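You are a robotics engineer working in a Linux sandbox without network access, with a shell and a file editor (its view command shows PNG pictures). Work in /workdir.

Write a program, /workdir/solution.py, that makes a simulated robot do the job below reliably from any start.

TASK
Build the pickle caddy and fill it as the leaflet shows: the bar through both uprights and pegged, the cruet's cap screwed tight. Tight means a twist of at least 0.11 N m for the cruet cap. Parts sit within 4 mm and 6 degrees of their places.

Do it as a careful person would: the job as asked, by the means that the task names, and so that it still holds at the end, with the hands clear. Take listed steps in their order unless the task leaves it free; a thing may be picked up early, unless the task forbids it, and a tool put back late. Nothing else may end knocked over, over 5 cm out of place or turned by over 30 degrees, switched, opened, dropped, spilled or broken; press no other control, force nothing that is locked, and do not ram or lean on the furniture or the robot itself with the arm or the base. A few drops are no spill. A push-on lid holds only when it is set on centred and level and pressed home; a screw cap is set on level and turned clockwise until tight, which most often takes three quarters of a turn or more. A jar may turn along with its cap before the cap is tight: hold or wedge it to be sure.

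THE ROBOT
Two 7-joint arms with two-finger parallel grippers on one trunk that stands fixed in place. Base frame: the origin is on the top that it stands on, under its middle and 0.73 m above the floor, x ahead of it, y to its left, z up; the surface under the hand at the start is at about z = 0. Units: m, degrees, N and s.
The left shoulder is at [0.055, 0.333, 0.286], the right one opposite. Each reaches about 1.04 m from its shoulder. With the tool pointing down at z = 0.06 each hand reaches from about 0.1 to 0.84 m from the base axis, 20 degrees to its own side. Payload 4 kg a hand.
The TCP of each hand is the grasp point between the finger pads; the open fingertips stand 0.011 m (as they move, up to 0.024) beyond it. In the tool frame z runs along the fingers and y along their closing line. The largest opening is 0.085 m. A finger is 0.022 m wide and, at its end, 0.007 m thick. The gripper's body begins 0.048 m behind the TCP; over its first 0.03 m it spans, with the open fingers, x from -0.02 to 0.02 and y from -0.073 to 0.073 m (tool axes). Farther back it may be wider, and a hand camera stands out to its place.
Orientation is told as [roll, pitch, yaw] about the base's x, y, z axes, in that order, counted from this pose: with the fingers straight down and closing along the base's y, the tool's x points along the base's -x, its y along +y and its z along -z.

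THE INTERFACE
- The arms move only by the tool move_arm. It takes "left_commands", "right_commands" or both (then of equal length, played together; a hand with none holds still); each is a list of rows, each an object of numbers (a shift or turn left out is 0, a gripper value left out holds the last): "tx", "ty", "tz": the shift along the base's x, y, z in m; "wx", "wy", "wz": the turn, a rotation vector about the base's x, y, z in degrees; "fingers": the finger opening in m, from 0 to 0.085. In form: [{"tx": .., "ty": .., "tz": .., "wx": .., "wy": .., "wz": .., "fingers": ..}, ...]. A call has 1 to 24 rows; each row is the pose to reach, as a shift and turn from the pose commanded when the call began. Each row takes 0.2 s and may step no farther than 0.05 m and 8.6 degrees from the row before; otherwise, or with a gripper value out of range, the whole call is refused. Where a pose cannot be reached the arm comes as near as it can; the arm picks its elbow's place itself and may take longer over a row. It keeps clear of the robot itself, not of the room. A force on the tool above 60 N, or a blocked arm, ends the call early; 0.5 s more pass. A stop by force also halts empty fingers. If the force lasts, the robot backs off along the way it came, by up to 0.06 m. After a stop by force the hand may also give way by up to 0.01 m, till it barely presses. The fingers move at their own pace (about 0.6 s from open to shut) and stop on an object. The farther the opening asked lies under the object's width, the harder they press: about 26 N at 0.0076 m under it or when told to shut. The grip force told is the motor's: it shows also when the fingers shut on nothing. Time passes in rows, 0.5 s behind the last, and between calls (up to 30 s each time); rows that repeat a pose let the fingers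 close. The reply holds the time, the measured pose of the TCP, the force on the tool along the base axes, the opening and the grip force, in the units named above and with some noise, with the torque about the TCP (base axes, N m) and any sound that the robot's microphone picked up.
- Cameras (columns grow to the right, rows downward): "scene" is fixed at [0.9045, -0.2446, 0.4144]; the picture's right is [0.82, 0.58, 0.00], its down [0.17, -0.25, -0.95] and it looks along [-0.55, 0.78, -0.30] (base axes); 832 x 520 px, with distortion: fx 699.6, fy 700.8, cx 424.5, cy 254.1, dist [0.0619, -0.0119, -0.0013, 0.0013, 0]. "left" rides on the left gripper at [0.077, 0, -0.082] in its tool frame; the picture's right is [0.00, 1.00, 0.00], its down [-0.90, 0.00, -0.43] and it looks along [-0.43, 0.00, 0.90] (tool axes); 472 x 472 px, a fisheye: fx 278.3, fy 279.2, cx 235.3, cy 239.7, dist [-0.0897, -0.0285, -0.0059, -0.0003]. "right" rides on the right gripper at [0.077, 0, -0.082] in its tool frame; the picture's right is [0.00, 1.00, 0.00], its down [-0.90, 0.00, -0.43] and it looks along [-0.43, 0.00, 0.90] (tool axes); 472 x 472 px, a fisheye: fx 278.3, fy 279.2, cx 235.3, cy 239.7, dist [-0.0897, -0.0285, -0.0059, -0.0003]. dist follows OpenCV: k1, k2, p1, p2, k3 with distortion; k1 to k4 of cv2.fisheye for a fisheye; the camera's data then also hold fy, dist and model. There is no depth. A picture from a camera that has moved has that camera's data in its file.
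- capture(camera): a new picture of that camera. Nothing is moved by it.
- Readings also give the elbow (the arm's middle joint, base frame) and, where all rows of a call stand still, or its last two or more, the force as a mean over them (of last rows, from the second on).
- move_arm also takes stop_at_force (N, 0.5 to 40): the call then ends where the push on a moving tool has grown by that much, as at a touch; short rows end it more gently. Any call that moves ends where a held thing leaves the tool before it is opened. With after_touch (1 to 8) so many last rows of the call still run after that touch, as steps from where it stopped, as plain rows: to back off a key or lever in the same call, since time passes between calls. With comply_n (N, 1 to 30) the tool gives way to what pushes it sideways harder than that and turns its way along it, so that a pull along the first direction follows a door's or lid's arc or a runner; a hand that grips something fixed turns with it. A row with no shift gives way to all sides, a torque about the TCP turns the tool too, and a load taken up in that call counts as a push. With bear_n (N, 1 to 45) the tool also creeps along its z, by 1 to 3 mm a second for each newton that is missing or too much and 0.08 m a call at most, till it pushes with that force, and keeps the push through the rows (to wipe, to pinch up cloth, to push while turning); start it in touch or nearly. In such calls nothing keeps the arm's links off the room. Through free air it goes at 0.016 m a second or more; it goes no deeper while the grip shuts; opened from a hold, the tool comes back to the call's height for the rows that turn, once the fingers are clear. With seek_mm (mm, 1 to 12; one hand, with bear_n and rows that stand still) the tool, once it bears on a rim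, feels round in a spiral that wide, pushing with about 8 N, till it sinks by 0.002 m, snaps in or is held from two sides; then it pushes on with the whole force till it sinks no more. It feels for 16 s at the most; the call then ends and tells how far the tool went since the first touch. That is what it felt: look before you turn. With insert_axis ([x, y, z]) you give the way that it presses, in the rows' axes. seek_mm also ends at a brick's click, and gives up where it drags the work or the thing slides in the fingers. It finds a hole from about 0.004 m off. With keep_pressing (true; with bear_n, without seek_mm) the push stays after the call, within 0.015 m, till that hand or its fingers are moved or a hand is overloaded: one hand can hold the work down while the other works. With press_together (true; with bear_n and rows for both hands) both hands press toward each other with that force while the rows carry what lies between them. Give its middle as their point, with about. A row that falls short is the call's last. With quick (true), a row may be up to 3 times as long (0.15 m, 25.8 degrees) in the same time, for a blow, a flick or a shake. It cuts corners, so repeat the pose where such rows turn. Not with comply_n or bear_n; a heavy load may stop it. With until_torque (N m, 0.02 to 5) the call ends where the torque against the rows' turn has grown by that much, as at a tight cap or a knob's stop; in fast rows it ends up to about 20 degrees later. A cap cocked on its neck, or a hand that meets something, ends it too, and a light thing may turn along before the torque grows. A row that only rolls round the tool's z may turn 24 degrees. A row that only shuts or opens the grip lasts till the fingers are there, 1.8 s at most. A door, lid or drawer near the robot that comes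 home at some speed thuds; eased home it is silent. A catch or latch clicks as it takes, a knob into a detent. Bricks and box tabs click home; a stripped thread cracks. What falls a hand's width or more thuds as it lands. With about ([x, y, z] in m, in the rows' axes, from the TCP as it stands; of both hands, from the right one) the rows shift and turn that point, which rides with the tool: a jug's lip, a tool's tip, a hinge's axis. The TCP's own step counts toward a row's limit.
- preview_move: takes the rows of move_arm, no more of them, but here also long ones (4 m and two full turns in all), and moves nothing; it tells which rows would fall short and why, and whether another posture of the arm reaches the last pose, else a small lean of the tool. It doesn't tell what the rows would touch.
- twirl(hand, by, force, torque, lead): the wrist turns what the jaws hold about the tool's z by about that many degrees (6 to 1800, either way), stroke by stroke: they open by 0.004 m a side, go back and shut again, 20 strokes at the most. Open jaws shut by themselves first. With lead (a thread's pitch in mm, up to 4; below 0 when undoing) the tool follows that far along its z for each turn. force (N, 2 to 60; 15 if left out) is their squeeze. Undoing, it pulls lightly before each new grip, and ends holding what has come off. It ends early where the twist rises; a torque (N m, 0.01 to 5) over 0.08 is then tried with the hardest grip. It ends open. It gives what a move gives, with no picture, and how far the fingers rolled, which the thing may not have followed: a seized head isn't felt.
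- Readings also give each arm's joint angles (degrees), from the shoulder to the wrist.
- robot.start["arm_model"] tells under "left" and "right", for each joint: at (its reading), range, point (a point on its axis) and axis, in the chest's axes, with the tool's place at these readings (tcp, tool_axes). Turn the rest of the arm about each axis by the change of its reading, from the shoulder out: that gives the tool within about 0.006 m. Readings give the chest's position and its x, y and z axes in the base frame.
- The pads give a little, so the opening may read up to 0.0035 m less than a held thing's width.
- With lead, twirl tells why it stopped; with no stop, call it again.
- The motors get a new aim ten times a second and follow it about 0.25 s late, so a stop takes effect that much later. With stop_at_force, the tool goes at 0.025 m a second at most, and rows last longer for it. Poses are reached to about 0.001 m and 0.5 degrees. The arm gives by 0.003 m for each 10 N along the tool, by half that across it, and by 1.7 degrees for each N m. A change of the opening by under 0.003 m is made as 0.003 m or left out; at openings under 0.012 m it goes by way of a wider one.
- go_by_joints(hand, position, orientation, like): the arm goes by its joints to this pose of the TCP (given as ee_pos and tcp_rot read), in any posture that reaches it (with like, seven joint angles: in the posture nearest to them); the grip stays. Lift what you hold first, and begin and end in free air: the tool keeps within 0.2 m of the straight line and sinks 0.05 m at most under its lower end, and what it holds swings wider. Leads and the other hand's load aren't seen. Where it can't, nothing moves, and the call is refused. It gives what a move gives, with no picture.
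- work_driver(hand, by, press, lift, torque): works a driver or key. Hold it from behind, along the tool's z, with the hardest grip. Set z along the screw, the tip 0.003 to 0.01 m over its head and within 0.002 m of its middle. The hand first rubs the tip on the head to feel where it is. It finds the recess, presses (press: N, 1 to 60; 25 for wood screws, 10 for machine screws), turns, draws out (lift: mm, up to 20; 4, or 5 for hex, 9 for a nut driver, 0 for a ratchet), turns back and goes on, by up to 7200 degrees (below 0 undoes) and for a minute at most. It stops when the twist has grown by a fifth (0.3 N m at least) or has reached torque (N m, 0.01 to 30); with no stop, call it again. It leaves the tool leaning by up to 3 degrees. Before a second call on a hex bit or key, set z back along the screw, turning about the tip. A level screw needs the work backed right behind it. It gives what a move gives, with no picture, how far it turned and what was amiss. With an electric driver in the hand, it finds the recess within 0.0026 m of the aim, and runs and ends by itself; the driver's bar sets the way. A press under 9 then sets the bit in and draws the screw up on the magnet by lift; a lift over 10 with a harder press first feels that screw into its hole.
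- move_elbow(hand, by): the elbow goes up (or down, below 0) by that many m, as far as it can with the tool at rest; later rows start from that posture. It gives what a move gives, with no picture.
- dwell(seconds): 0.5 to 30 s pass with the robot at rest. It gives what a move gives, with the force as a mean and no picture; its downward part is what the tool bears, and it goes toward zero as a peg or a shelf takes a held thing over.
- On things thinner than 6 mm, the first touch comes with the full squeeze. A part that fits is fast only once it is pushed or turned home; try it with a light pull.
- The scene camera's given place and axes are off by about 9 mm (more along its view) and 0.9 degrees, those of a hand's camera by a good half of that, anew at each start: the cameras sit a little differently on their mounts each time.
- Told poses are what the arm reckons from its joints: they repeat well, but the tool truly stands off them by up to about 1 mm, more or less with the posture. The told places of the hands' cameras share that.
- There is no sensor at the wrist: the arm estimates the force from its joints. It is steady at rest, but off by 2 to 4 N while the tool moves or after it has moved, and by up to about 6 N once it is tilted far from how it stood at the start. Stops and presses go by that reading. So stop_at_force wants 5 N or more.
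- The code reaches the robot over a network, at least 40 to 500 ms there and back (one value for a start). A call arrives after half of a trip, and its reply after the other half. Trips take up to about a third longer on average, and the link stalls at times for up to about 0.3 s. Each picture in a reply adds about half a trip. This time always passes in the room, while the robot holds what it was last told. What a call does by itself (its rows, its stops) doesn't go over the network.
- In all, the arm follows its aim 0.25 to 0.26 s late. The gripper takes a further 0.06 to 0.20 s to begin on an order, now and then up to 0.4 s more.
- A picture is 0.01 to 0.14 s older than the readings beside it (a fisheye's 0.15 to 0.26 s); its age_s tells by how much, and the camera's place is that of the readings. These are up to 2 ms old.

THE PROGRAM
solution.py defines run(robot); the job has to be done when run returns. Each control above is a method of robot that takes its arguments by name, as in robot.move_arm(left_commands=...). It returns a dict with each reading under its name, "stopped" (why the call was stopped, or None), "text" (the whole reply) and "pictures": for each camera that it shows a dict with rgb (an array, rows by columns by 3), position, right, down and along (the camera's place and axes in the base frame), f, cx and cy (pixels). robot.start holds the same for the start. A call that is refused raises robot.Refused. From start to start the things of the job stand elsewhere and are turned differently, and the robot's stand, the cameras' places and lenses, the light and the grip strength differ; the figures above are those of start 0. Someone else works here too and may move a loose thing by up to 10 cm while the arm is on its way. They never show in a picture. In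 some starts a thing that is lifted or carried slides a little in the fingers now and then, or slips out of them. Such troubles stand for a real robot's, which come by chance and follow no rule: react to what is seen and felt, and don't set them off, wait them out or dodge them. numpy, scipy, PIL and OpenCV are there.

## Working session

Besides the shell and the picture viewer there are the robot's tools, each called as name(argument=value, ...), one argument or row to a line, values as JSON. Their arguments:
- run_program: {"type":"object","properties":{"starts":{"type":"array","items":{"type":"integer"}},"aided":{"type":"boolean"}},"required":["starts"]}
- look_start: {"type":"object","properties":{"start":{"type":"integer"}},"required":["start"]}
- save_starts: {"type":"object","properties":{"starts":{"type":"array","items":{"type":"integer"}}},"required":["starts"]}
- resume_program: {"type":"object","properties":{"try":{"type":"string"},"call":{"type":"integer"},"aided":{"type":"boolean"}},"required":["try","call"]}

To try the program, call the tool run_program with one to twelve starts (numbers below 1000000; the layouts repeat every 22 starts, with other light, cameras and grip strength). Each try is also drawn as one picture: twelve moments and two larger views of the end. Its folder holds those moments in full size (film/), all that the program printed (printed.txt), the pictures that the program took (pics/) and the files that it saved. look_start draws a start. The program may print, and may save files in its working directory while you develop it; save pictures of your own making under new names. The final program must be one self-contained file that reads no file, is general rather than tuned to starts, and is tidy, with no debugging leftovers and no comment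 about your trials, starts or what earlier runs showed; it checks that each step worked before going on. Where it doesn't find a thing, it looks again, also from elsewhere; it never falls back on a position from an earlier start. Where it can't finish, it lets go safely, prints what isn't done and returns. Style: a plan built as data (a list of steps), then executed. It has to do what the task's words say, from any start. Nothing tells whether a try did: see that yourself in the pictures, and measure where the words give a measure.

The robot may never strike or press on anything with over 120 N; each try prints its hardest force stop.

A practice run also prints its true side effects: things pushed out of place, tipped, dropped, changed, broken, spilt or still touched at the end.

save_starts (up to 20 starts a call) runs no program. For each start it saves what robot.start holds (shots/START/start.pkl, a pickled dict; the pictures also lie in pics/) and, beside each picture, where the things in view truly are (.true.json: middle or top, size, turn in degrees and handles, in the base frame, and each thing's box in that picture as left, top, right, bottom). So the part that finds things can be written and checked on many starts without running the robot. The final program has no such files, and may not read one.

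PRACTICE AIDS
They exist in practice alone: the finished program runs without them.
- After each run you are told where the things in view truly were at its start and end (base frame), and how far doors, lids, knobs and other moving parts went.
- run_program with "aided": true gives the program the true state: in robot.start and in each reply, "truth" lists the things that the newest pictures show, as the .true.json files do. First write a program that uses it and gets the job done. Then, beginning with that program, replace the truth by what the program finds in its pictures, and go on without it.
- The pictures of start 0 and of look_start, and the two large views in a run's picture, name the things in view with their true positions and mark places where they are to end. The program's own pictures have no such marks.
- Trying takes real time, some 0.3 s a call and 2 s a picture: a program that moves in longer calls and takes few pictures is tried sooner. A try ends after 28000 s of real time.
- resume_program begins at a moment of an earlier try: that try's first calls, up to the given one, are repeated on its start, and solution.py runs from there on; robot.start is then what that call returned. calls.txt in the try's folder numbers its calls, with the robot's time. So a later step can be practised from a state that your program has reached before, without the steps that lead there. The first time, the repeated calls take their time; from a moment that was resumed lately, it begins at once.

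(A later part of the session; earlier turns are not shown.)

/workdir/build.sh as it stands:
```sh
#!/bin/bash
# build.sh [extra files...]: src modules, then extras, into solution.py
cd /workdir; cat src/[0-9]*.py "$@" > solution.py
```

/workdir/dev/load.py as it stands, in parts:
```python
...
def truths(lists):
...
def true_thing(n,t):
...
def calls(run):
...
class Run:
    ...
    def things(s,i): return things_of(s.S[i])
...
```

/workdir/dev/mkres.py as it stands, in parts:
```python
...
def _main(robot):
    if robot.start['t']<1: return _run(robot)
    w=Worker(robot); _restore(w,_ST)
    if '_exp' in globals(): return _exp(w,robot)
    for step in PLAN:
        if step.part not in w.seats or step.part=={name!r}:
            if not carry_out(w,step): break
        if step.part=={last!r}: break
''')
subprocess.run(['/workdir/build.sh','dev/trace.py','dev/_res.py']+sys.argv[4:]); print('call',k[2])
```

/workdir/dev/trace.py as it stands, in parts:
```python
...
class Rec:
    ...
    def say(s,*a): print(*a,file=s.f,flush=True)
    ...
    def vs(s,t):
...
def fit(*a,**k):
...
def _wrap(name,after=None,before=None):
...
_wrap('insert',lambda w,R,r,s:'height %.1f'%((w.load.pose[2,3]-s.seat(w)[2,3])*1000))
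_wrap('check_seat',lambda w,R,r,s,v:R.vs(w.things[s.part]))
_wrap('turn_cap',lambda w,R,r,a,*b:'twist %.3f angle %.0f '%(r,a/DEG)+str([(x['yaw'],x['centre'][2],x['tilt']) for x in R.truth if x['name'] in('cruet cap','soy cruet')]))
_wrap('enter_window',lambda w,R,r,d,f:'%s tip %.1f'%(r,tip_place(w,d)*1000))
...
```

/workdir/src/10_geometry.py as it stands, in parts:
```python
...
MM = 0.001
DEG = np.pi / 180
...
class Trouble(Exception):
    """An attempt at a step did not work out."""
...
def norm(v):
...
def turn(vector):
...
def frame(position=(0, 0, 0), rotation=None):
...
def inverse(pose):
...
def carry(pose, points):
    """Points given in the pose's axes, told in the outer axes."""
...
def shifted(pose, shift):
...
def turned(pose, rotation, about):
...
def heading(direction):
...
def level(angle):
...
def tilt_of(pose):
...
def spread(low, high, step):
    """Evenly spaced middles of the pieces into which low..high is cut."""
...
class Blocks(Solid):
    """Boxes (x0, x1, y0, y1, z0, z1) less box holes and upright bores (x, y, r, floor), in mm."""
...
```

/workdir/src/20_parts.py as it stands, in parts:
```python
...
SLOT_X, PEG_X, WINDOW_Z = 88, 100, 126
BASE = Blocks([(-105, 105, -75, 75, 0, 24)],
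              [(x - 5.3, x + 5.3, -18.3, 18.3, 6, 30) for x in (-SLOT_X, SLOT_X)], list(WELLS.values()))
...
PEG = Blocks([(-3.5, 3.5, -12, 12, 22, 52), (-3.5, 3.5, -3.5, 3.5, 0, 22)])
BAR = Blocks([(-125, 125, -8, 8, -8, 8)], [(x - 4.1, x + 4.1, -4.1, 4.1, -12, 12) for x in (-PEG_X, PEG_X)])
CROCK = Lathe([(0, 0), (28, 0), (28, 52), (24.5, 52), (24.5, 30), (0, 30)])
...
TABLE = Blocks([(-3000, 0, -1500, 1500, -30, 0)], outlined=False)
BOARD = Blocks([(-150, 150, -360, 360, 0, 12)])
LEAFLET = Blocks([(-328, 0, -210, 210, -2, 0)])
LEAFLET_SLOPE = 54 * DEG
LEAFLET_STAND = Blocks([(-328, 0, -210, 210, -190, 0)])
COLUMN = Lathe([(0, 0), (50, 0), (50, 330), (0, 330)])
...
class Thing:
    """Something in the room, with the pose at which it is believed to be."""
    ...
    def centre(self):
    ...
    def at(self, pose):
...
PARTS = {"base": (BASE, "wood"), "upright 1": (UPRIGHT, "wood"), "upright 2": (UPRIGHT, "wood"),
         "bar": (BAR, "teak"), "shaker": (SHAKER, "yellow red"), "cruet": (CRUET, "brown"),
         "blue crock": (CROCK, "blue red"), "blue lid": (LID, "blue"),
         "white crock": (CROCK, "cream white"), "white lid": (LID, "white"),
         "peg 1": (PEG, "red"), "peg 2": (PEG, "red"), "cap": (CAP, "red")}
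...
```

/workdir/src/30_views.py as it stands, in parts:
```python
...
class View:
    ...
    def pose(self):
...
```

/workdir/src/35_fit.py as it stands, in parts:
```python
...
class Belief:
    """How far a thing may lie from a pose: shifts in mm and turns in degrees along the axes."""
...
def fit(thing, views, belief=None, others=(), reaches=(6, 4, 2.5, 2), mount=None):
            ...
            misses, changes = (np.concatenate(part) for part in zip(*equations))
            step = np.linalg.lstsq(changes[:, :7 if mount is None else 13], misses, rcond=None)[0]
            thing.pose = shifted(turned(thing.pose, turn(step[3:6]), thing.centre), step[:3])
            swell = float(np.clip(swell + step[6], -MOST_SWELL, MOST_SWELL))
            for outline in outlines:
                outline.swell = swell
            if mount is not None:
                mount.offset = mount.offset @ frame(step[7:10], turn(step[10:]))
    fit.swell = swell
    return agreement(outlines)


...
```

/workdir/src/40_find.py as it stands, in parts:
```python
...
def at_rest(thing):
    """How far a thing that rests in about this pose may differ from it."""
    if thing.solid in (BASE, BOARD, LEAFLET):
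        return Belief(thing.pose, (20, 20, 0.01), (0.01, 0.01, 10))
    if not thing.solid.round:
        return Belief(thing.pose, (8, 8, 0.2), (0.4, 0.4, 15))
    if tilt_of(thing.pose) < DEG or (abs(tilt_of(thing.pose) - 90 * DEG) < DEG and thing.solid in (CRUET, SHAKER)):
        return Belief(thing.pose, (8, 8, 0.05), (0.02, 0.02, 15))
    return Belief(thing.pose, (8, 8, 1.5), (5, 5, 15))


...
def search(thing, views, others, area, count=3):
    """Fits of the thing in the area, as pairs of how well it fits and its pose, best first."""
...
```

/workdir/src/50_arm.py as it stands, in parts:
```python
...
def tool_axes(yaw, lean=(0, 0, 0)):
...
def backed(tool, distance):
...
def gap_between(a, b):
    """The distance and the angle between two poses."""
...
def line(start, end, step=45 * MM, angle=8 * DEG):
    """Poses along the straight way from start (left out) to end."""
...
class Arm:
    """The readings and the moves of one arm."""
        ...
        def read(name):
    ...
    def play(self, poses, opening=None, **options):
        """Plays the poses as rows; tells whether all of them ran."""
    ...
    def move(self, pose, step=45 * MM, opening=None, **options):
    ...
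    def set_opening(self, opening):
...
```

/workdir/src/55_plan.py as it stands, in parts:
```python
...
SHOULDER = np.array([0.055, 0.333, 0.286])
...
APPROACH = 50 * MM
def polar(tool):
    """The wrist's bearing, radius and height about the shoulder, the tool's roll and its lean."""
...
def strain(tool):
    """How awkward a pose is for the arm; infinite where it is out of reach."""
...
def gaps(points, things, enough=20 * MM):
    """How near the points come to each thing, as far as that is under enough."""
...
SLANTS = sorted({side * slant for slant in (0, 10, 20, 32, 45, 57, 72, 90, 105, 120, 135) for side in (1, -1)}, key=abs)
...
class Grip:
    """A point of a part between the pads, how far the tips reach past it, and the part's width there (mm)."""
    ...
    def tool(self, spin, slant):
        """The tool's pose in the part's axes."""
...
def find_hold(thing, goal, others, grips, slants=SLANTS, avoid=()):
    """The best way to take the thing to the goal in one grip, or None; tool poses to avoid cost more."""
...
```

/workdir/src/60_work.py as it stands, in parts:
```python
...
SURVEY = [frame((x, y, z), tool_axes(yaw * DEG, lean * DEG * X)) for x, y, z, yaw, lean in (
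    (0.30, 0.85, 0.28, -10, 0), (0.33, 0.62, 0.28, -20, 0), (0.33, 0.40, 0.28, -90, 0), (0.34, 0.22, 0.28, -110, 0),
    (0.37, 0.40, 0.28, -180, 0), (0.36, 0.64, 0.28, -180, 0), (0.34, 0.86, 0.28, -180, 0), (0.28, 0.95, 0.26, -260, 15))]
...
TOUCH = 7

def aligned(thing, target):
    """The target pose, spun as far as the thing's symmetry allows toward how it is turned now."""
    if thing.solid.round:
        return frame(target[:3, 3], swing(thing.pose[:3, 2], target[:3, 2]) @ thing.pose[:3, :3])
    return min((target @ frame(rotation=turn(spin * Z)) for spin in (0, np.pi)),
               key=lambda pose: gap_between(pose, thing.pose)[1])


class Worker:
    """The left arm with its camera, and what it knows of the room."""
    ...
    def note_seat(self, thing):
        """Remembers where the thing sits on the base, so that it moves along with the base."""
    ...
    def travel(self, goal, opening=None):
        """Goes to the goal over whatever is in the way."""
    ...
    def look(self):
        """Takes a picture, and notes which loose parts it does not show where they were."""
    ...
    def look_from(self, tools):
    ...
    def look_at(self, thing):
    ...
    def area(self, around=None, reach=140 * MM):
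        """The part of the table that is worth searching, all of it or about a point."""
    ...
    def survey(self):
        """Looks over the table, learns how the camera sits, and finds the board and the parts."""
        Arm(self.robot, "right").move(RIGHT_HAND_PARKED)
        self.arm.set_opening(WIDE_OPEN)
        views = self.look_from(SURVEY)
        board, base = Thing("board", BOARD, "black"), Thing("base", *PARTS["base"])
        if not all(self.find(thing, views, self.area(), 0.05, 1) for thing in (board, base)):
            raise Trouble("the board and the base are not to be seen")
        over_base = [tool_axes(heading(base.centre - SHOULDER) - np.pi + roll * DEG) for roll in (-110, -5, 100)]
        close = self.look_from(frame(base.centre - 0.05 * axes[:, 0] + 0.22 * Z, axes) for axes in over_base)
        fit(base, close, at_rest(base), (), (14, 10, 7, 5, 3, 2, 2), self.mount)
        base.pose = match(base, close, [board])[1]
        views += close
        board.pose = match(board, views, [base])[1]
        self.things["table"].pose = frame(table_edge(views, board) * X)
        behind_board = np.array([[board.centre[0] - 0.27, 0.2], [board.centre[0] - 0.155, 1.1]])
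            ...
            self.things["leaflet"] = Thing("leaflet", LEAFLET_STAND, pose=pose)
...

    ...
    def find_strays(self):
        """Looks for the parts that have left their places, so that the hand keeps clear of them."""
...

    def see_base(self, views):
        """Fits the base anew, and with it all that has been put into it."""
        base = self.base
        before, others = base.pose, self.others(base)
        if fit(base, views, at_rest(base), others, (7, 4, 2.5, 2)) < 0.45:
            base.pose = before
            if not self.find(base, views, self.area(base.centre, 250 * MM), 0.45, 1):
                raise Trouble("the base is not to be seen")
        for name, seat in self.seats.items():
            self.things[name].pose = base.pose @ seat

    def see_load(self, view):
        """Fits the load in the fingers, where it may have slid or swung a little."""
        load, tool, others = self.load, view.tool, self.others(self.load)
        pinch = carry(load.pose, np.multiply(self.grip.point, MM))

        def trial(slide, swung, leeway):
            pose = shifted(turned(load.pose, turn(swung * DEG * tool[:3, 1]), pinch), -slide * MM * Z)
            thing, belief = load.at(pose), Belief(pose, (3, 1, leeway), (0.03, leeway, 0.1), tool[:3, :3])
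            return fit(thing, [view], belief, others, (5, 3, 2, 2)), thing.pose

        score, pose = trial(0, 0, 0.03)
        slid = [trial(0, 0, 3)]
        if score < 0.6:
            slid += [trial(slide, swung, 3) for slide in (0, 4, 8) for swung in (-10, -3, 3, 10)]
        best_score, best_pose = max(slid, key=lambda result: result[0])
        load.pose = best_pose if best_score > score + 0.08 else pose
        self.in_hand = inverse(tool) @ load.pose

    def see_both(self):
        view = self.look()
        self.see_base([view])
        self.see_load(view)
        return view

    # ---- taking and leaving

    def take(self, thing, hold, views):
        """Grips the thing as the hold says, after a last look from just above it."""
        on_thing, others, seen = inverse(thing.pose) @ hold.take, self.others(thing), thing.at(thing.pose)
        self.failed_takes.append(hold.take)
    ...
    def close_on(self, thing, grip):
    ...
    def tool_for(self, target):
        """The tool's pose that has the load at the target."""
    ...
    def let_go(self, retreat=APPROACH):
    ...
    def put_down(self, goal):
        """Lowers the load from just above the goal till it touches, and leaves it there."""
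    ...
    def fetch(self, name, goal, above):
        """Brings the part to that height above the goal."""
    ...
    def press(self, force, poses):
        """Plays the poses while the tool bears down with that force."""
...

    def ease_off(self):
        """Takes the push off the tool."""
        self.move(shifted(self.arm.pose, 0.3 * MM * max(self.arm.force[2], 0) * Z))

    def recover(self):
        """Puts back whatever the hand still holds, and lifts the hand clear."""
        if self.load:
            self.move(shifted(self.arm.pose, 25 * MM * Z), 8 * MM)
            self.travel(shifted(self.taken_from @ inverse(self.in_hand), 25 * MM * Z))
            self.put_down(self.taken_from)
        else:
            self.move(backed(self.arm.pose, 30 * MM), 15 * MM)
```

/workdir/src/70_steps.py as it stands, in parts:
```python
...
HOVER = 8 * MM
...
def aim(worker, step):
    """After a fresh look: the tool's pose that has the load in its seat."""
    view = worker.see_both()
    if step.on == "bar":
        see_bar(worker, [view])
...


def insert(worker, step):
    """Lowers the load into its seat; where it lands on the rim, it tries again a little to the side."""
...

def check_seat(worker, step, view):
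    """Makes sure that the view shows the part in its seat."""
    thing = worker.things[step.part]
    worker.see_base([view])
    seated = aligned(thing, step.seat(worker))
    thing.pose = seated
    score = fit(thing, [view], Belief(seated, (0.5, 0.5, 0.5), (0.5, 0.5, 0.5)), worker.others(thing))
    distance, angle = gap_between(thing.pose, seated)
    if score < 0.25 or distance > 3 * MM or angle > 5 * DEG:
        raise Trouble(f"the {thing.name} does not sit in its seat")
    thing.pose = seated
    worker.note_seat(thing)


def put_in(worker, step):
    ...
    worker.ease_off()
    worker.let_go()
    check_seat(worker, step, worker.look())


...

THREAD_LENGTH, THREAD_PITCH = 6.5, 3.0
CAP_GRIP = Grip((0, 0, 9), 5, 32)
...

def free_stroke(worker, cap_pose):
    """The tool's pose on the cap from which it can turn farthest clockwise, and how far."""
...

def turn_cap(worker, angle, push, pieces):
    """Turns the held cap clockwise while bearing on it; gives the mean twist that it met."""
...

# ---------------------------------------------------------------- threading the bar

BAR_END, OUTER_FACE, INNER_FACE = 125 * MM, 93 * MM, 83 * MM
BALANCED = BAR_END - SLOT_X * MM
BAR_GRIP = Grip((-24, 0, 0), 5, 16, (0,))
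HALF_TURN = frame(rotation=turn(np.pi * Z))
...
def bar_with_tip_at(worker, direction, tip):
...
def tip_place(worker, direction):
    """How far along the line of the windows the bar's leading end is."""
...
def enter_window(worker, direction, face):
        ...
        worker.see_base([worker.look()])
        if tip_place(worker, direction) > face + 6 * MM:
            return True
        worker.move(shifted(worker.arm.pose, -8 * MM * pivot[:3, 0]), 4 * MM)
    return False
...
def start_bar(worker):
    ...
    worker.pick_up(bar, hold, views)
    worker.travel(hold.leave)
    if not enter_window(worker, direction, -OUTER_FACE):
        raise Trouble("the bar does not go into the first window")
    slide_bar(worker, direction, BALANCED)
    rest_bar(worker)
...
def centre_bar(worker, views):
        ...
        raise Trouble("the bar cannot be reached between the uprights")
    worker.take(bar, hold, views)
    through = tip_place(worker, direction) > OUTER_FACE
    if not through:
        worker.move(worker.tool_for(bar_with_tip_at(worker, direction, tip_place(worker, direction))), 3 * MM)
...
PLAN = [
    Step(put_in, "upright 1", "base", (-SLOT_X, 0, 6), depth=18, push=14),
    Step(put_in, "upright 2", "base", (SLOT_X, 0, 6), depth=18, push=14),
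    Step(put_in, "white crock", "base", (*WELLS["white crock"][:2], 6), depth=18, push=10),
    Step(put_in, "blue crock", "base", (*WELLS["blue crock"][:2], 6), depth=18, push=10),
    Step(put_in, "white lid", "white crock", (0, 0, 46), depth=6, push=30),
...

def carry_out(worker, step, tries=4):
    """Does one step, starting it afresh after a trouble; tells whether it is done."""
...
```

```bash
cd /workdir && python3 - <<'E'
import pickle,numpy as np
f=open('runs/015_start8/calls.pkl','rb')
for i in range(30):
    n,kw,r=pickle.load(f)
    if 'right_ee_pos' in r: print(i,n,list(kw)[:1],r['left_ee_pos'],r['left_tcp_rot'],r['right_ee_pos'],r['right_tcp_rot'],r['right_opening'])
E
```

```text
0 start [] [0.4185, 0.6615, 0.1031] [0.2, 0.2, -60.0] [0.4496, 0.0999, 0.1999] [47.0, 89.7, -43.3] 0.085
1 move_arm ['right_commands'] [0.4185, 0.6615, 0.1031] [0.2, 0.2, -60.0] [0.4498, 0.0398, 0.1854] [84.7, 90.0, -5.5] 0.085
2 move_arm ['left_commands'] [0.4181, 0.6621, 0.1294] [0.2, 0.2, -60.0] [0.45, 0.0401, 0.1851] [129.4, 90.0, 39.3] 0.085
3 move_arm ['left_commands'] [0.4179, 0.6617, 0.2801] [0.2, 0.2, -60.0] [0.4499, 0.0401, 0.1851] [125.0, 90.0, 34.8] 0.085
4 move_arm ['left_commands'] [0.4198, 0.2999, 0.2796] [-0.2, -0.2, -100.1] [0.45, 0.04, 0.1852] [118.2, 90.0, 28.1] 0.085
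5 move_arm ['left_commands'] [0.45, 0.1502, 0.25] [0.0, 0.0, -139.8] [0.45, 0.04, 0.1851] [124.7, 90.0, 34.5] 0.085
7 move_arm ['right_commands'] [0.4511, 0.151, 0.2498] [0.0, -0.1, -139.8] [0.451, 0.1417, 0.1876] [157.3, 90.0, 67.3] 0.085
8 move_arm ['right_commands'] [0.4503, 0.1509, 0.2502] [-0.1, -0.1, -139.8] [0.451, 0.1413, 0.1881] [175.3, 90.0, 85.2] 0.0456
9 dwell ['seconds'] [0.4504, 0.1509, 0.2502] [-0.1, -0.1, -139.8] [0.451, 0.1413, 0.1881] [-177.0, 90.0, 92.9] 0.0456
11 move_arm ['left_commands'] [0.4507, 0.1509, 0.2502] [0.1, 0.1, -143.6] [0.451, 0.1411, 0.188] [-159.7, 89.9, 109.8] 0.0456
12 dwell ['seconds'] [0.4506, 0.1509, 0.2501] [0.2, 0.1, -143.6] [0.451, 0.1411, 0.1879] [-172.6, 90.0, 97.0] 0.0456
14 move_arm ['left_commands'] [0.4504, 0.1505, 0.2498] [0.1, 0.2, -147.7] [0.4515, 0.1412, 0.1875] [-162.2, 90.0, 107.4] 0.0456
15 dwell ['seconds'] [0.4503, 0.1506, 0.2501] [0.2, 0.2, -147.8] [0.4514, 0.1413, 0.1879] [-137.3, 90.0, 132.5] 0.0456
17 move_arm ['left_commands'] [0.4506, 0.1508, 0.2501] [-0.1, 0.3, -151.8] [0.4514, 0.1413, 0.1877] [-148.2, 89.9, 121.6] 0.0456
18 dwell ['seconds'] [0.4506, 0.1508, 0.2501] [-0.1, 0.3, -151.8] [0.4513, 0.1413, 0.1878] [-145.1, 89.9, 124.7] 0.0456
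20 move_arm ['left_commands'] [0.45, 0.1505, 0.2501] [0.1, 0.1, -148.0] [0.451, 0.1411, 0.1878] [178.2, 90.0, 88.6] 0.0456
21 dwell ['seconds'] [0.45, 0.1506, 0.2502] [0.1, 0.2, -147.9] [0.451, 0.1412, 0.1878] [-172.0, 90.0, 98.4] 0.0456
23 move_arm ['left_commands'] [0.4507, 0.1505, 0.2499] [0.2, 0.2, -143.7] [0.4513, 0.1407, 0.1877] [-157.7, 89.9, 112.7] 0.0456
24 dwell ['seconds'] [0.4506, 0.1505, 0.2498] [0.2, 0.2, -143.7] [0.4512, 0.1407, 0.1876] [-154.7, 89.8, 115.6] 0.0456
26 move_arm ['left_commands'] [0.4503, 0.1506, 0.2499] [0.1, 0.2, -140.1] [0.4509, 0.1408, 0.1877] [-160.9, 89.8, 109.7] 0.0456
27 dwell ['seconds'] [0.4504, 0.1506, 0.2499] [0.2, 0.2, -140.1] [0.451, 0.1409, 0.1877] [-158.8, 89.9, 111.7] 0.0456
29 move_arm ['left_commands'] [0.4503, 0.1508, 0.25] [0.2, 0.1, -132.1] [0.4509, 0.1411, 0.1877] [-170.4, 90.0, 100.1] 0.0456
```

```bash
cd /workdir && cat > dev/x1.py <<'E'

def _exp(w,R):
    A=w.arm; cap=w.things['cap']; B=Arm(R,'right')
    def tr(n): return [x for x in R.truth if x['name']==n][0]
    def rep(tag,see=False):
        v=w.look()
        if see: w.see_base([v])
        a,b=tr('cruet cap'),tr('soy cruet')
        R.say('====',tag,'rel',(a['yaw']-b['yaw'])%360,'cruet',b['yaw'],'tilt',b['tilt'],'z',a['centre'][2],b['centre'][2],'Tz',A.torque[2],'op',A.opening)
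    start,angle=free_stroke(w,cap.pose)
    def grasp(a=0): return frame(carry(cap.pose,CAP_GRIP.tool(0,0)[:3,3]),start[:3,:3]@turn(a*DEG*Z))
    w.travel(backed(grasp(),35*MM),42*MM)
    def stroke(a0,a,N,tilt=0):
        A.set_opening(42*MM); w.move(grasp(a0),10*MM); A.set_opening(24*MM)
        foot=w.things['cruet'].pose[:3,3]+9*MM*Z
        p=turned(A.pose,turn(tilt*DEG*Y),foot)
        A.move(shifted(p,-0.3*MM*N*Z)); z0=A.pose[2,3]
        g=p@frame(rotation=turn(a*DEG*Z)); g[2,3]=A.pose[2,3]
        A.play([A.pose]*3+line(A.pose,g),bear_n=N,insert_axis=[0.,0.,-1.])
        R.say('====',(a,N,tilt),'Tz',A.torque[2],A.force,'sank %.1f'%((z0-A.pose[2,3])*1000)); rep('after'); w.ease_off()
    rep('before',True)
    side=tool_axes(-90*DEG,(90*DEG,0,0))
    B.move(frame((0.45,0.05,0.30),tool_axes(-90*DEG))); B.move(frame((0.45,0.04,0.185),side))
    w.move(grasp(40),10*MM); A.set_opening(24*MM); home=A.pose
    A.move(shifted(home,0.03*Z),8*MM); A.move(shifted(home,0.17*Z)); A.move(frame((0.42,0.3,0.28),tool_axes(-100*DEG))); A.move(frame((0.45,0.15,0.255),tool_axes(-140*DEG)))
    rep('free'); c=tr('soy cruet')['centre']
    B.move(frame((c[0],c[1]-0.009,0.188),side)); B.set_opening(0.03); rep('held')
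    for a in (4,4,4,-4,-4,-4,-4,-4,-4,-4,-4,-8,-8,-8):
        A.move(A.pose@frame(rotation=turn(a*DEG*Z))); rep(a)
    B.set_opening(0.085); B.move(frame((0.45,0.04,0.185),side))
    A.move(frame((0.42,0.3,0.28),tool_axes(-100*DEG))); A.move(shifted(home,0.17*Z)); A.move(shifted(home,0.025*Z)); A.move(shifted(home,-0.002*Z),2*MM,stop_at_force=7); rep('back')
    for N in (5,7,9,11,13,15): stroke(0,45,N,0)
    stroke(0,45,14,6)
    A.set_opening(42*MM); w.move(backed(A.pose,0.05))
E
python3 dev/mkres.py 018_start20 bar bar dev/x1.py
```

```text
call 218
```

resume_program(
  try="018_start20",
  call=507,
  aided=true,
)

```text
start 20: the program ran to its end; ended at 901 s after 125 calls; force stops 0; side effects: none; picture: runs/021_start20/film.png
truly, at the start (base frame, m): caddy base middle [0.39, 0.65, 0.024], turned 90.0 degrees; white pickle crock middle [0.515, 0.585, 0.038], turned -105.0 degrees; blue pickle crock middle [0.452, 1.022, 0.035], turned -66.0 degrees; soy cruet middle [0.36, 0.328, 0.049], turned -22.0 degrees; chilli shaker middle [0.42, 0.899, 0.052], turned -35.0 degrees; caddy upright middle [0.44, 0.45, 0.085], turned 90.0 degrees; locking peg middle [0.47, 0.36, 0.038], turned 90.0 degrees; caddy upright middle [0.44, 0.85, 0.085], turned 90.0 degrees; locking peg middle [0.47, 0.94, 0.038], turned 90.0 degrees; carrying bar middle [0.266, 0.605, 0.02], turned -86.0 degrees; white crock lid middle [0.495, 0.273, 0.02], turned 0.0 degrees; blue crock lid middle [0.226, 0.939, 0.025], turned 133.0 degrees; cruet cap middle [0.178, 0.372, 0.014], turned 101.0 degrees; pickle caddy leaflet middle [0.089, 0.632, 0.133], turned 92.0 degrees; teal t-shirt middle [0.328, -0.09, 0.022], its own corners (two of the hem, then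 the upper outer ends) [[0.379, -0.067, 0.003], [0.324, -0.096, 0.002], [0.296, -0.028, 0.001], [0.372, -0.205, 0.002]], the middle of its top edge [0.283, -0.125, 0.002], 22% lying open; black board middle [0.37, 0.65, 0.015], turned 90.0 degrees
truly, at the end (base frame, m): caddy base middle [0.394, 0.651, 0.024], turned 90.0 degrees; white pickle crock middle [0.429, 0.616, 0.044], turned -97.0 degrees; blue pickle crock middle [0.429, 0.688, 0.044], turned -63.0 degrees; soy cruet middle [0.358, 0.616, 0.055], turned 8.0 degrees; chilli shaker middle [0.358, 0.688, 0.058], turned -53.0 degrees; caddy upright middle [0.394, 0.563, 0.091], turned 90.0 degrees; locking peg middle [0.47, 0.36, 0.038], turned 90.0 degrees; caddy upright middle [0.394, 0.74, 0.091], turned 90.0 degrees; locking peg middle [0.47, 0.94, 0.038], turned 90.0 degrees; carrying bar middle [0.266, 0.605, 0.02], turned -86.0 degrees; white crock lid middle [0.429, 0.616, 0.077], turned 78.0 degrees; blue crock lid middle [0.429, 0.689, 0.077], turned 128.0 degrees; cruet cap middle [0.358, 0.616, 0.094], turned 132.0 degrees; black board middle [0.37, 0.65, 0.015], turned 90.0 degrees; teal t-shirt middle [0.328, -0.09, 0.022], its own corners (two of the hem, then the upper outer ends) [[0.379, -0.067, 0.003], [0.324, -0.096, 0.002], [0.296, -0.028, 0.001], [0.372, -0.205, 0.002]], the middle of its top edge [0.283, -0.125, 0.002], 22% lying open; pickle caddy leaflet middle [0.089, 0.632, 0.133], turned 92.0 degrees
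```

```bash
cd /workdir && grep "====\|TROUBLE" runs/021_start20/log.txt | cut -c1-120
```

```text
==== before rel 124.0 cruet -68.0 tilt 0 z 0.094 0.055 Tz 0.01 op 0.0416
==== free rel 124.0 cruet -148.0 tilt 0 z 0.241 0.202 Tz -0.03 op 0.032
==== held rel 124.0 cruet -148.0 tilt 0 z 0.241 0.202 Tz -0.05 op 0.032
==== 4 rel 123.0 cruet -148.0 tilt 0 z 0.241 0.202 Tz 0.27 op 0.032
==== 4 rel 124.0 cruet -148.0 tilt 0 z 0.241 0.202 Tz 0.25 op 0.032
==== 4 rel 124.0 cruet -148.0 tilt 0 z 0.241 0.202 Tz 0.31 op 0.0316
==== -4 rel 127.0 cruet -148.0 tilt 0 z 0.241 0.202 Tz -0.17 op 0.0316
==== -4 rel 131.0 cruet -148.0 tilt 0 z 0.241 0.202 Tz -0.24 op 0.0316
==== -4 rel 135.0 cruet -148.0 tilt 0 z 0.241 0.202 Tz -0.39 op 0.0316
==== -4 rel 139.0 cruet -148.0 tilt 0 z 0.241 0.202 Tz -0.29 op 0.0316
==== -4 rel 143.0 cruet -148.0 tilt 0 z 0.241 0.202 Tz -0.42 op 0.0316
==== -4 rel 147.0 cruet -148.0 tilt 0 z 0.241 0.202 Tz -0.3 op 0.0316
==== -4 rel 151.0 cruet -148.0 tilt 0 z 0.241 0.202 Tz -0.15 op 0.0316
==== -4 rel 155.0 cruet -148.0 tilt 0 z 0.241 0.202 Tz -0.17 op 0.0316
==== -8 rel 164.0 cruet -148.0 tilt 0 z 0.241 0.202 Tz -0.08 op 0.0316
==== -8 rel 171.0 cruet -148.0 tilt 0 z 0.241 0.202 Tz -0.19 op 0.0316
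==== -8 rel 179.0 cruet -148.0 tilt 0 z 0.241 0.202 Tz -0.22 op 0.0316
==== back rel 180.0 cruet -112.0 tilt 1 z 0.095 0.055 Tz 0.12 op 0.0316
==== (45, 5, 0) Tz 0.12 [-1.9 -1.1  6.8] sank 0.6
==== after rel 147.0 cruet -125.0 tilt 0 z 0.094 0.055 Tz 0.11 op 0.032
==== (45, 7, 0) Tz -0.13 [-1.3  0.8  7.8] sank 0.6
==== after rel 143.0 cruet -164.0 tilt 0 z 0.094 0.055 Tz -0.14 op 0.0316
==== (45, 9, 0) Tz -0.07 [-0.2  2.1  6.3] sank 2.8
==== after rel 134.0 cruet 163.0 tilt 0 z 0.094 0.055 Tz -0.08 op 0.032
==== (45, 11, 0) Tz 0.02 [-2.   1.1  9.1] sank 3.5
==== after rel 124.0 cruet 127.0 tilt 0 z 0.094 0.055 Tz 0.01 op 0.0316
==== (45, 13, 0) Tz 0.09 [-1.5  0.5 11.3] sank 2.8
==== after rel 124.0 cruet 89.0 tilt 0 z 0.094 0.055 Tz 0.06 op 0.0316
==== (45, 15, 0) Tz -0.04 [-1.  -0.2 11.3] sank 3.9
==== after rel 124.0 cruet 47.0 tilt 0 z 0.094 0.055 Tz -0.06 op 0.032
==== (45, 14, 6) Tz 0.28 [-7.3  2.  14.5] sank 1.8
==== after rel 124.0 cruet 8.0 tilt 4 z 0.095 0.056 Tz 0.21 op 0.0316
```

```bash
cd /workdir && cat dev/t4.py; python3 tab2.py 0 3 6 8 9 14 16 | cut -c1-260 | head -30
```

```text
# offline planning test on survey results
exec(open('/workdir/dev/load.py').read())
class FakeArm: opening=0.085; pose=SURVEY[1]
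def world(s):
    P,mo=pickle.load(open(f'/tmp/w{s}.pkl','rb')); w=Worker.__new__(Worker); w.arm=FakeArm(); w.seats={}; w.failed_takes=[]; w.load=None
    w.things={n:Thing(n,*(PARTS[n] if n in PARTS else ({'table':TABLE,'column':COLUMN,'board':BOARD,'leaflet':LEAFLET_STAND}[n],None)),p) for n,p in P.items()}
    return w
def go(s):
    w=world(s); out=[]
    for st in PLAN:
        t=w.things[st.part]; t0=time.time(); O=w.others(t); o=st.part.replace('white ','W').replace('blue ','B').replace('upright ','up')
        vp=viewpoints(t,O,0.04,w.arm.pose)
        if len(vp)<2: o+=' VP%d'%len(vp)
        goal=w.base.pose@st.seat; h=None
        for k in range(3):
            if not t.solid.round: h=find_hold(t,goal,O,GRIPS[t.solid])
            elif tilt_of(t.pose)<2*DEG: h=find_hold(t,goal,O,GRIPS[t.solid][:1],SLANTS[:1 if t.solid is CAP else 5])
            if h: break
            for g in w.better_rests(t):
                h2=find_hold(t,g,O,GRIPS[t.solid])
                if h2: o+=' [T%d>%d c%.0f lean%d]'%(tilt_of(t.pose)/DEG,tilt_of(g)/DEG,h2.cost,180-tilt_of(h2.take)/DEG); t.pose=g; break
            else: o+=' STUCK'; break
        if h:
            o+=' c%.0f'%h.cost+(' lean%d'%(180-tilt_of(h.leave)/DEG) if tilt_of(h.leave)<175*DEG else '')
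            body=np.vstack([hand_points(frame(),h.grip.width*MM),carry(inverse(h.take)@t.pose,t.solid.skin)])
            try: r=route(h.take,shifted(h.leave,Z*(st.depth+0.005)),body,O); rows_through(r)
            except Trouble: o+=' NOROUTE'
        else: o+=' NONE'
        t.pose=goal; out.append(o+(' %.0fs'%(time.time()-t0) if time.time()-t0>4 else ''))
    return '%d '%s+'; '.join(out)
if __name__=='__main__':
    import multiprocessing as mp
    with mp.Pool(2) as p:
        for r in p.imap(go,[int(a) for a in sys.argv[1:]] or SURV): print(r)
0 board(370,650,15 y90) Blid(274,875,25) Bcrock(362,980,38) base(350,693,24 y86) up(440,450,85) bar(228,587,20 y95) shaker(514,738,52) cap(249,386,26) peg(470,360,38) leaf(89,653,133) cruet(479,212,23 y-10 T90) Wlid(285,317,25) Wcrock(337,479,38)
3 board(320,600,15 y90) Blid(195,840,25) Bcrock(275,785,38) base(358,597,24 y3) up(390,400,85) bar(210,600,20 y90) shaker(299,719,52) cap(152,353,14) peg(420,310,38) leaf(45,675,133) cruet(368,216,37) Wlid(233,274,25) Wcrock(483,415,35 y-168 T26)
6 board(372,647,15 y91) Blid(192,964,19 y62 T16) Bcrock(330,852,38) base(406,684,24 y1) up(439,848,85) bar(272,565,20 y-88) shaker(400,1076,17 y3 T90) cap(212,388,20 y99 T29) peg(467,939,38) leaf(102,649,133) cruet(402,306,49) Wlid(306,267,19 y141 T18) Wcrock(
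8 board(367,667,15 y90) Blid(262,967,25) Bcrock(321,826,38) base(445,618,24 y-10) up(436,867,85) bar(257,667,20 y90) shaker(478,753,52) cap(236,445,26) peg(466,957,38) leaf(94,634,133) cruet(354,395,49) Wlid(439,291,20 y26 T20) Wcrock(323,482,38)
9 board(370,650,15 y90) Blid(194,911,16 y26 T7) Bcrock(325,907,38) base(415,665,24 y18) up(440,450,85) bar(260,620,20 y-89) shaker(386,975,52) cap(206,366,20 y-123 T31) peg(470,360,38) leaf(88,643,133) cruet(497,265,37) Wlid(372,352,25) Wcrock(360,491,38)
14 board(378,647,15 y90) Blid(193,917,13) Bcrock(300,1023,34 y-39 T22) base(417,687,24 y7) up(447,847,85) bar(268,647,20 y90) shaker(321,930,52) cap(182,408,14) peg(477,937,38) leaf(95,650,133) cruet(319,215,23 y-2 T90) Wlid(267,360,25) Wcrock(363,462,38)
16 board(373,647,15 y89) Blid(236,947,25) Bcrock(332,833,38) base(391,623,24 y179) up(438,445,85) bar(263,649,20 y89) shaker(462,890,52) cap(219,377,26) peg(466,354,38) leaf(97,628,133) cruet(497,297,49) Wlid(402,337,25) Wcrock(363,445,38)
```

```bash
cd /workdir && python3 - <<'E'
import re
def sub(f,a,b):
    s=open(f).read(); assert s.count(a)==1,(f,a,s.count(a)); open(f,'w').write(s.replace(a,b))
sub('src/35_fit.py','    fit.swell = swell\n','')
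sub('src/20_parts.py','''BAR = Blocks([(-125, 125, -8, 8, -8, 8)], [(x - 4.1, x + 4.1, -4.1, 4.1, -12, 12) for x in (-PEG_X, PEG_X)])''',
'''BAR = Blocks([(-122, 122, -8, 8, -8, 8), (-125, 125, -6.3, 6.3, -6.3, 6.3)],
             [(x - 4.1, x + 4.1, -4.1, 4.1, -12, 12) for x in (-PEG_X, PEG_X)])''')
sub('src/40_find.py','''    if thing.solid in (BASE, BOARD, LEAFLET):
        return Belief(thing.pose, (20, 20, 0.01), (0.01, 0.01, 10))''','''    if thing.solid in (BASE, BOARD, LEAFLET, BAR):
        return Belief(thing.pose, (20, 20, 0.01), (0.01, 0.01, 10))''')
W='src/60_work.py'
sub(W,'''def aligned(thing, target):''','''def overlooks(point):
    """Tool poses from which the camera looks down on the point from three sides."""
    turns = [tool_axes(heading(point - SHOULDER) - np.pi + roll * DEG) for roll in (-110, -5, 100)]
    return [frame(point - 0.05 * axes[:, 0] + 0.22 * Z, axes) for axes in turns]


def aligned(thing, target):''')
sub(W,'''        over_base = [tool_axes(heading(base.centre - SHOULDER) - np.pi + roll * DEG) for roll in (-110, -5, 100)]
        close = self.look_from(frame(base.centre - 0.05 * axes[:, 0] + 0.22 * Z, axes) for axes in over_base)
''','''        close = self.look_from(overlooks(base.centre))
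''')
s=open(W).read()
a=s.index('    def see_base(self, views):'); b=s.index('    def see_load(self, view):')
s=s[:a]+'''    def see_base(self, views):
        """Fits the base anew, and with it all that has been put into it; tells whether it was seen."""
        base, others = self.base, self.others(self.base)

        def trial(shift, yaw):
            thing = base.at(shifted(turned(base.pose, turn(yaw * DEG * Z), base.centre), shift))
            return fit(thing, views, at_rest(thing), others, (7, 4, 2.5, 2)), thing.pose

        score, pose = trial(0, 0)
        if score < 0.55:
            nearby = [trial(8 * MM * level(way), yaw) for way in spread(0, 2 * np.pi, 61 * DEG) for yaw in (-3, 3)]
            score, pose = max([(score, pose)] + nearby, key=lambda result: result[0])
        if score >= 0.45:
            self.move_base(pose)
        return score >= 0.45

    def move_base(self, pose):
        self.base.pose = pose
        for name, seat in self.seats.items():
            self.things[name].pose = pose @ seat

    def find_base(self):
        """Rises and looks down on the base, searching round about if it has gone; gives the views."""
        base = self.base
        self.move(shifted(self.arm.pose, max(0.24 - self.arm.pose[2, 3], 0) * Z), 25 * MM)
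        views = self.look_from(overlooks(base.centre))
        if not self.see_base(views):
            others = [other for other in self.others(base) if other.name not in self.seats]
            for _, pose in search(base, views, others, self.area(base.centre, 250 * MM), 1):
                self.move_base(aligned(base, pose))
            if not self.see_base(views):
                raise Trouble("the base is not to be seen")
        return views

    def look_at_base(self):
        """A view that shows the base: from where the hand is, or else from above."""
        view = self.look()
        return view if self.see_base([view]) else self.find_base()[-1]

'''+s[b:]
a=s.index('    def see_both(self):'); b=s.index('    # ---- taking and leaving')
s=s[:a]+s[b:]
a=s.index('    def ease_off(self):')
s=s[:a]+'''    def ease_off(self):
        """Takes the push off the tool."""
        for _ in range(3):
            if self.arm.force[2] > 3.5:
                self.move(shifted(self.arm.pose, 0.3 * MM * self.arm.force[2] * Z))

    def recover(self):
        """Puts back whatever the hand still holds, and lifts the hand clear."""
        if not self.load:
            self.move(backed(self.arm.pose, 30 * MM), 15 * MM)
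        elif self.load.name in self.seats:
            self.let_go()
        else:
            self.move(shifted(self.arm.pose, 25 * MM * Z), 8 * MM)
            self.travel(shifted(self.taken_from @ inverse(self.in_hand), 25 * MM * Z))
            self.put_down(self.taken_from)

    def withdraw(self):
        """Leaves the hand empty and clear of the work."""
        try:
            self.recover()
        except Trouble:
            if self.load:
                self.move(shifted(self.arm.pose, -self.load.centre[2] * Z), 3 * MM, stop_at_force=TOUCH)
                self.let_go()
        self.move(shifted(self.arm.pose, max(0.28 - self.arm.pose[2, 3], 0) * Z), 25 * MM)
'''
open(W,'w').write(s)

S='src/70_steps.py'
sub(S,'''    view = worker.see_both()
    if step.on == "bar":''','''    view = worker.look_at_base()
    worker.see_load(view)
    if step.on == "bar":''')
sub(S,'''def check_seat(worker, step, view):
    """Makes sure that the view shows the part in its seat."""
    thing = worker.things[step.part]
    worker.see_base([view])
    seated = aligned(thing, step.seat(worker))
    thing.pose = seated
    score = fit(thing, [view], Belief(seated, (0.5, 0.5, 0.5), (0.5, 0.5, 0.5)), worker.others(thing))
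    distance, angle = gap_between(thing.pose, seated)
    if score < 0.25 or distance > 3 * MM or angle > 5 * DEG:
        raise Trouble(f"the {thing.name} does not sit in its seat")
    thing.pose = seated
    worker.note_seat(thing)
''','''def is_seated(worker, step, views):
    """Whether the views show the part in its seat."""
    thing = worker.things[step.part]
    thing.pose = aligned(thing, step.seat(worker))
    seen = thing.at(thing.pose)
    score = fit(seen, views, Belief(thing.pose, (0.5, 0.5, 0.5), (0.5, 0.5, 0.5)), worker.others(thing))
    return score >= 0.25 and norm(seen.centre - thing.centre) < 3 * MM and gap_between(seen.pose, thing.pose)[1] < 5 * DEG


def check_seat(worker, step):
    """Makes sure that the part is in its seat; in doubt it looks from other sides."""
    thing = worker.things[step.part]
    worker.seats.pop(step.part, None)
    if not (is_seated(worker, step, [worker.look_at_base()]) or is_seated(worker, step, worker.look_at(thing))):
        raise Trouble(f"the {thing.name} does not sit in its seat")
    worker.note_seat(thing)
''')
sub(S,'''    worker.let_go()
    check_seat(worker, step, worker.look())
''','''    worker.let_go()
    check_seat(worker, step)
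''')
s=open(S).read()
a=s.index('THREAD_LENGTH, THREAD_PITCH'); b=s.index('def free_stroke')
s=s[:a]+'''THREAD_LENGTH, THREAD_PITCH = 6.5 * MM, 3 * MM
CAP_GRIP = Grip((0, 0, 9), 5, 32)
TIGHT = 0.125


'''+s[b:]
a=s.index('def turn_cap('); b=s.index('# ---------------------------------------------------------------- threading the bar')
s=s[:a]+'''def turn_cap(worker, start, angle, push, wedge=0.0):
    """One stroke: takes the cap, bears on it and turns it clockwise; gives the twist that it bore at the end.

    Bearing down keeps the cruet from turning along, and leaning it by the wedge jams it in its well.
    """
    arm, cap = worker.arm, worker.things["cap"]

    def grasp():
        return frame(carry(cap.pose, CAP_GRIP.tool(0, 0)[:3, 3]), start[:3, :3])

    worker.move(grasp(), 10 * MM)
    if not worker.see_base([worker.look()]):
        worker.find_base()
        worker.travel(backed(grasp(), 35 * MM))
    worker.move(grasp(), 10 * MM)
    worker.close_on(cap, CAP_GRIP)
    worker.note_seat(cap)
    foot = worker.things["cruet"].pose[:3, 3] + 9 * MM * Z
    worker.move(shifted(turned(arm.pose, turn(-wedge * worker.base.pose[:3, 0]), foot), -0.3 * MM * push * Z))
    worker.press(push, [arm.pose] * 2 + line(arm.pose, arm.pose @ frame(rotation=turn(angle * Z))))
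    loaded = arm.torque[2]
    worker.ease_off()
    twist = loaded - arm.torque[2]
    worker.let_go(0)
    return twist


def screw_on(worker, step):
    """Sets the cap on, runs it down its thread, and tightens it till two strokes have met the full twist."""
    def note_cap(rise):
        worker.things[step.part].pose = shifted(step.seat(worker), max(rise, 0) * Z)
        worker.note_seat(worker.things[step.part])

    if step.part not in worker.seats:
        set_on = replace(step, place=np.add(step.place, THREAD_LENGTH / MM * Z))
        worker.fetch(step.part, set_on.seat(worker), step.depth * MM + HOVER)
        insert(worker, set_on)
        worker.press(TOUCH, [worker.arm.pose] * 3)
        worker.ease_off()
        worker.let_go(35 * MM)
        note_cap(THREAD_LENGTH)
    rise, twists = worker.things[step.part].pose[2, 3] - step.seat(worker)[2, 3], []
    start, angle = free_stroke(worker, step.seat(worker))
    worker.travel(backed(start, 40 * MM), 42 * MM)
    while rise > 0.7 * MM:
        turn_cap(worker, start, angle, 9)
        rise -= THREAD_PITCH * angle / (2 * np.pi)
        note_cap(rise)
    while len(twists) < 12 and sum(twist >= TIGHT for twist in twists) < 2:
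        twists.append(turn_cap(worker, start, min(angle, 45 * DEG), step.push, min(3 + len(twists), 6) * DEG))
        note_cap(0)
    worker.move(backed(worker.arm.pose, APPROACH), 15 * MM)
    check_seat(worker, step)
    if max(twists) < TIGHT:
        print("not done: the cap is screwed down, but was not felt to be tight")


'''+s[b:]
open(S,'w').write(s)
sub(S,'BAR_GRIP = Grip((-24, 0, 0), 5, 16, (0,))','BAR_GRIP = Grip((24, 0, 0), 5, 16, (180,))')
sub(S,'''        worker.see_both()
        pivot''','''        view = worker.look()
        worker.see_base([view])
        worker.see_load(view)
        pivot''')
sub(S,'''        if tip_place(worker, direction) > face + 6 * MM:
            return True''','''        if tip_place(worker, direction) > face + 6 * MM:
            worker.note_seat(worker.load)
            return True''')
sub(S,'''    worker.travel(hold.leave)
''','''    worker.travel(hold.leave)
    worker.look_at_base()
    worker.travel(worker.tool_for(bar_with_tip_at(worker, direction, -OUTER_FACE - 8 * MM)))
''')
sub(S,'''    worker.take(bar, hold, views)
''','''    worker.take(bar, hold, views)
    worker.note_seat(bar)
''')
sub(W,'''        for name, seat in self.seats.items():
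            self.things[name].pose = pose @ seat
''','''        for name, seat in self.seats.items():
            if self.things[name] is not self.load:
                self.things[name].pose = pose @ seat
''')
s=open(S).read()
a=s.index('def carry_out(')
s=s[:a]+'''def carry_out(worker, step, tries=5):
    """Does one step, starting it afresh after a trouble; tells whether it is done."""
    worker.failed_takes.clear()
    for attempt in range(tries):
        try:
            if attempt:
                worker.recover()
            worker.find_strays()
            step.action(worker, step)
            return True
        except (Trouble, worker.robot.Refused) as trouble:
            print(f"{step.part}: {trouble}")
    return False


def review(worker):
    """Looks the caddy over; gives the steps whose parts are no longer in their seats."""
    views, undone = worker.find_base(), []
    for step in PLAN:
        if not (is_seated(worker, step, views) or is_seated(worker, step, worker.look_at(worker.things[step.part]))):
            del worker.seats[step.part]
            undone.append(step)
    return undone


def run(robot):
    worker, to_do = Worker(robot), list(PLAN)
    try:
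        worker.survey()
        for _ in range(2):
            while to_do and carry_out(worker, to_do[0]):
                to_do.pop(0)
            if to_do:
                break
            to_do = review(worker)
            if not to_do:
                break
    except (Trouble, robot.Refused) as trouble:
        print(trouble)
    worker.withdraw()
    print("not done: " + ", ".join(step.part for step in to_do) if to_do else "the caddy is built and filled")
'''
open(S,'w').write(s)
T='dev/trace.py'
sub(T,"_wrap('check_seat',lambda w,R,r,s,v:R.vs(w.things[s.part]))","_wrap('is_seated',lambda w,R,r,s,v:str(r)+' '+R.vs(w.things[s.part]))\n_wrap('find_base',None,lambda w,R:'')")
sub(T,"lambda w,R,r,a,*b:'twist %.3f angle %.0f '%(r,a/DEG)+str([(x['yaw'],x['centre'][2],x['tilt']) for x in R.truth if x['name'] in('cruet cap','soy cruet')])","lambda w,R,r,s,a,*b:'twist %.3f angle %.0f '%(r,a/DEG)+str([(x['yaw'],x['centre'][2],x['tilt']) for x in R.truth if x['name'] in('cruet cap','soy cruet')])")
sub('dev/mkres.py',"""        if step.part=={last!r}: break
""","""        if step.part=={last!r}: break
    if 'peg 2' in w.seats: print('review',[s.part for s in review(w)])
    w.withdraw()
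""")
E
cat > dev/t5.py <<'E'
# offline: bar plans for all layouts from the true places
from load import *
class FakeArm: opening=0.04; pose=SURVEY[1]
def world(s):
    T=truths([json.load(open(f)) if isinstance(json.load(open(f)),list) else json.load(open(f))['things'] for f in glob.glob(f'/workdir/shots/{s}/pics/*.true.json')])
    w=Worker.__new__(Worker); w.arm=FakeArm(); w.seats={}; w.failed_takes=[]; w.load=None
    w.things={'table':Thing('table',TABLE,pose=frame(0.6*X)),'column':Thing('column',COLUMN,pose=frame(SHOULDER*(1,1,0)))}
    b=T['board']; w.things['board']=Thing('board',BOARD,None,frame((*b['centre'][:2],0),turn((b['yaw']-90)*DEG*Z)))
    l=T['leaflet']; Rl=turn(LEAFLET_SLOPE*Y); w.things['leaflet']=Thing('leaflet',LEAFLET_STAND,None,frame(np.array(l['centre'])-Rl@LEAFLET.middle,Rl))
    for n in('base','bar'): w.things[n]=true_thing(n,T[n])
    for k,y in((1,-0.29),(2,0.29)): w.things[f'peg {k}']=Thing(f'peg {k}',PEG,'red',carry_pose(w.things['board'].pose,frame((0.1,y,0.012),turn(np.pi/2*Z))))
    for st in PLAN[:9]: w.things[st.part]=Thing(st.part,*PARTS[st.part],st.seat(w))
    return w
def carry_pose(a,b): return a@b
for s in range(22):
    w=world(s); bar=w.things['bar']; others=w.others(bar); out=[]
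    for lying, direction in itertools.product((bar.pose, bar.pose @ HALF_TURN), np.outer((1, -1), w.base.pose[:3, 0])):
        entry = bar_with_tip_at(w, direction, -OUTER_FACE - 8 * MM)
        room = gaps(carry(entry @ frame(-10 * MM * X), BAR.skin), others).min()
        hold = room > 8 * MM and find_hold(bar.at(lying), entry, others, [BAR_GRIP], SLANTS[:7])
        if hold and strain(shifted(hold.leave, 135 * MM * direction)) < np.inf:
            out.append((round(hold.cost,1),round(heading(direction)/DEG),'lean%.0f'%(180-tilt_of(hold.take)/DEG),round(polar(hold.take)[3]/DEG),round(polar(hold.leave)[3]/DEG),round(polar(shifted(hold.leave, 135 * MM * direction))[3]/DEG)))
    print(s,np.round(w.base.centre[:2],3),sorted(out)[:2])
E
cd dev && python3 t5.py 2>&1 | sed 's/np.float64//g' | tail -30
```

```text
0 [0.35  0.693] [((2.2), 86, 'lean0', -42, -64, -45), ((5.5), 86, 'lean0', 143, -64, -45)]
Traceback (most recent call last):
  File "/workdir/dev/t5.py", line 16, in <module>
    w=world(s); bar=w.things['bar']; others=w.others(bar); out=[]
  File "/workdir/dev/t5.py", line 8, in world
    b=T['board']; w.things['board']=Thing('board',BOARD,None,frame((*b['centre'][:2],0),turn((b['yaw']-90)*DEG*Z)))
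      ~^^^^^^^^^
KeyError: 'board'
```

```bash
cd /workdir && ls shots; cat tab2.py | head -20
```

```text
0
1
10
11
12
13
14
15
16
17
18
19
2
20
21
3
4
5
6
7
8
9
import json,glob,pickle,sys
import numpy as np
short={'caddy base':'base','white pickle crock':'Wcrock','blue pickle crock':'Bcrock','soy cruet':'cruet','chilli shaker':'shaker','caddy upright':'up','locking peg':'peg','carrying bar':'bar','white crock lid':'Wlid','blue crock lid':'Blid','cruet cap':'cap','pickle caddy leaflet':'leaf','black board':'board'}
for s in map(int,sys.argv[1:]):
    th={}
    for c in ['scene','left','right']:
        for t in json.load(open(f'shots/{s}/pics/000_{c}.true.json'))['things']:
            th[(t['name'],tuple(t['centre']))]=t
    o=[]
    for k in sorted(th):
        t=th[k]
        if k[0] in short:
            n=short[k[0]]
            if n in('up','peg') and any(x.startswith(n) for x in o): continue
            o.append('%s(%d,%d,%d%s%s)'%(n,*[round(1000*x) for x in t['centre']],' y%d'%t['yaw'] if n in('base','bar','board') or t['tilt'] else '',' T%d'%t['tilt'] if t['tilt'] else ''))
        elif 'shirt' not in k[0] and 'leaflet' not in k[0]: o.append('['+k[0]+str(k[1])+']')
    print(s,' '.join(o))
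```

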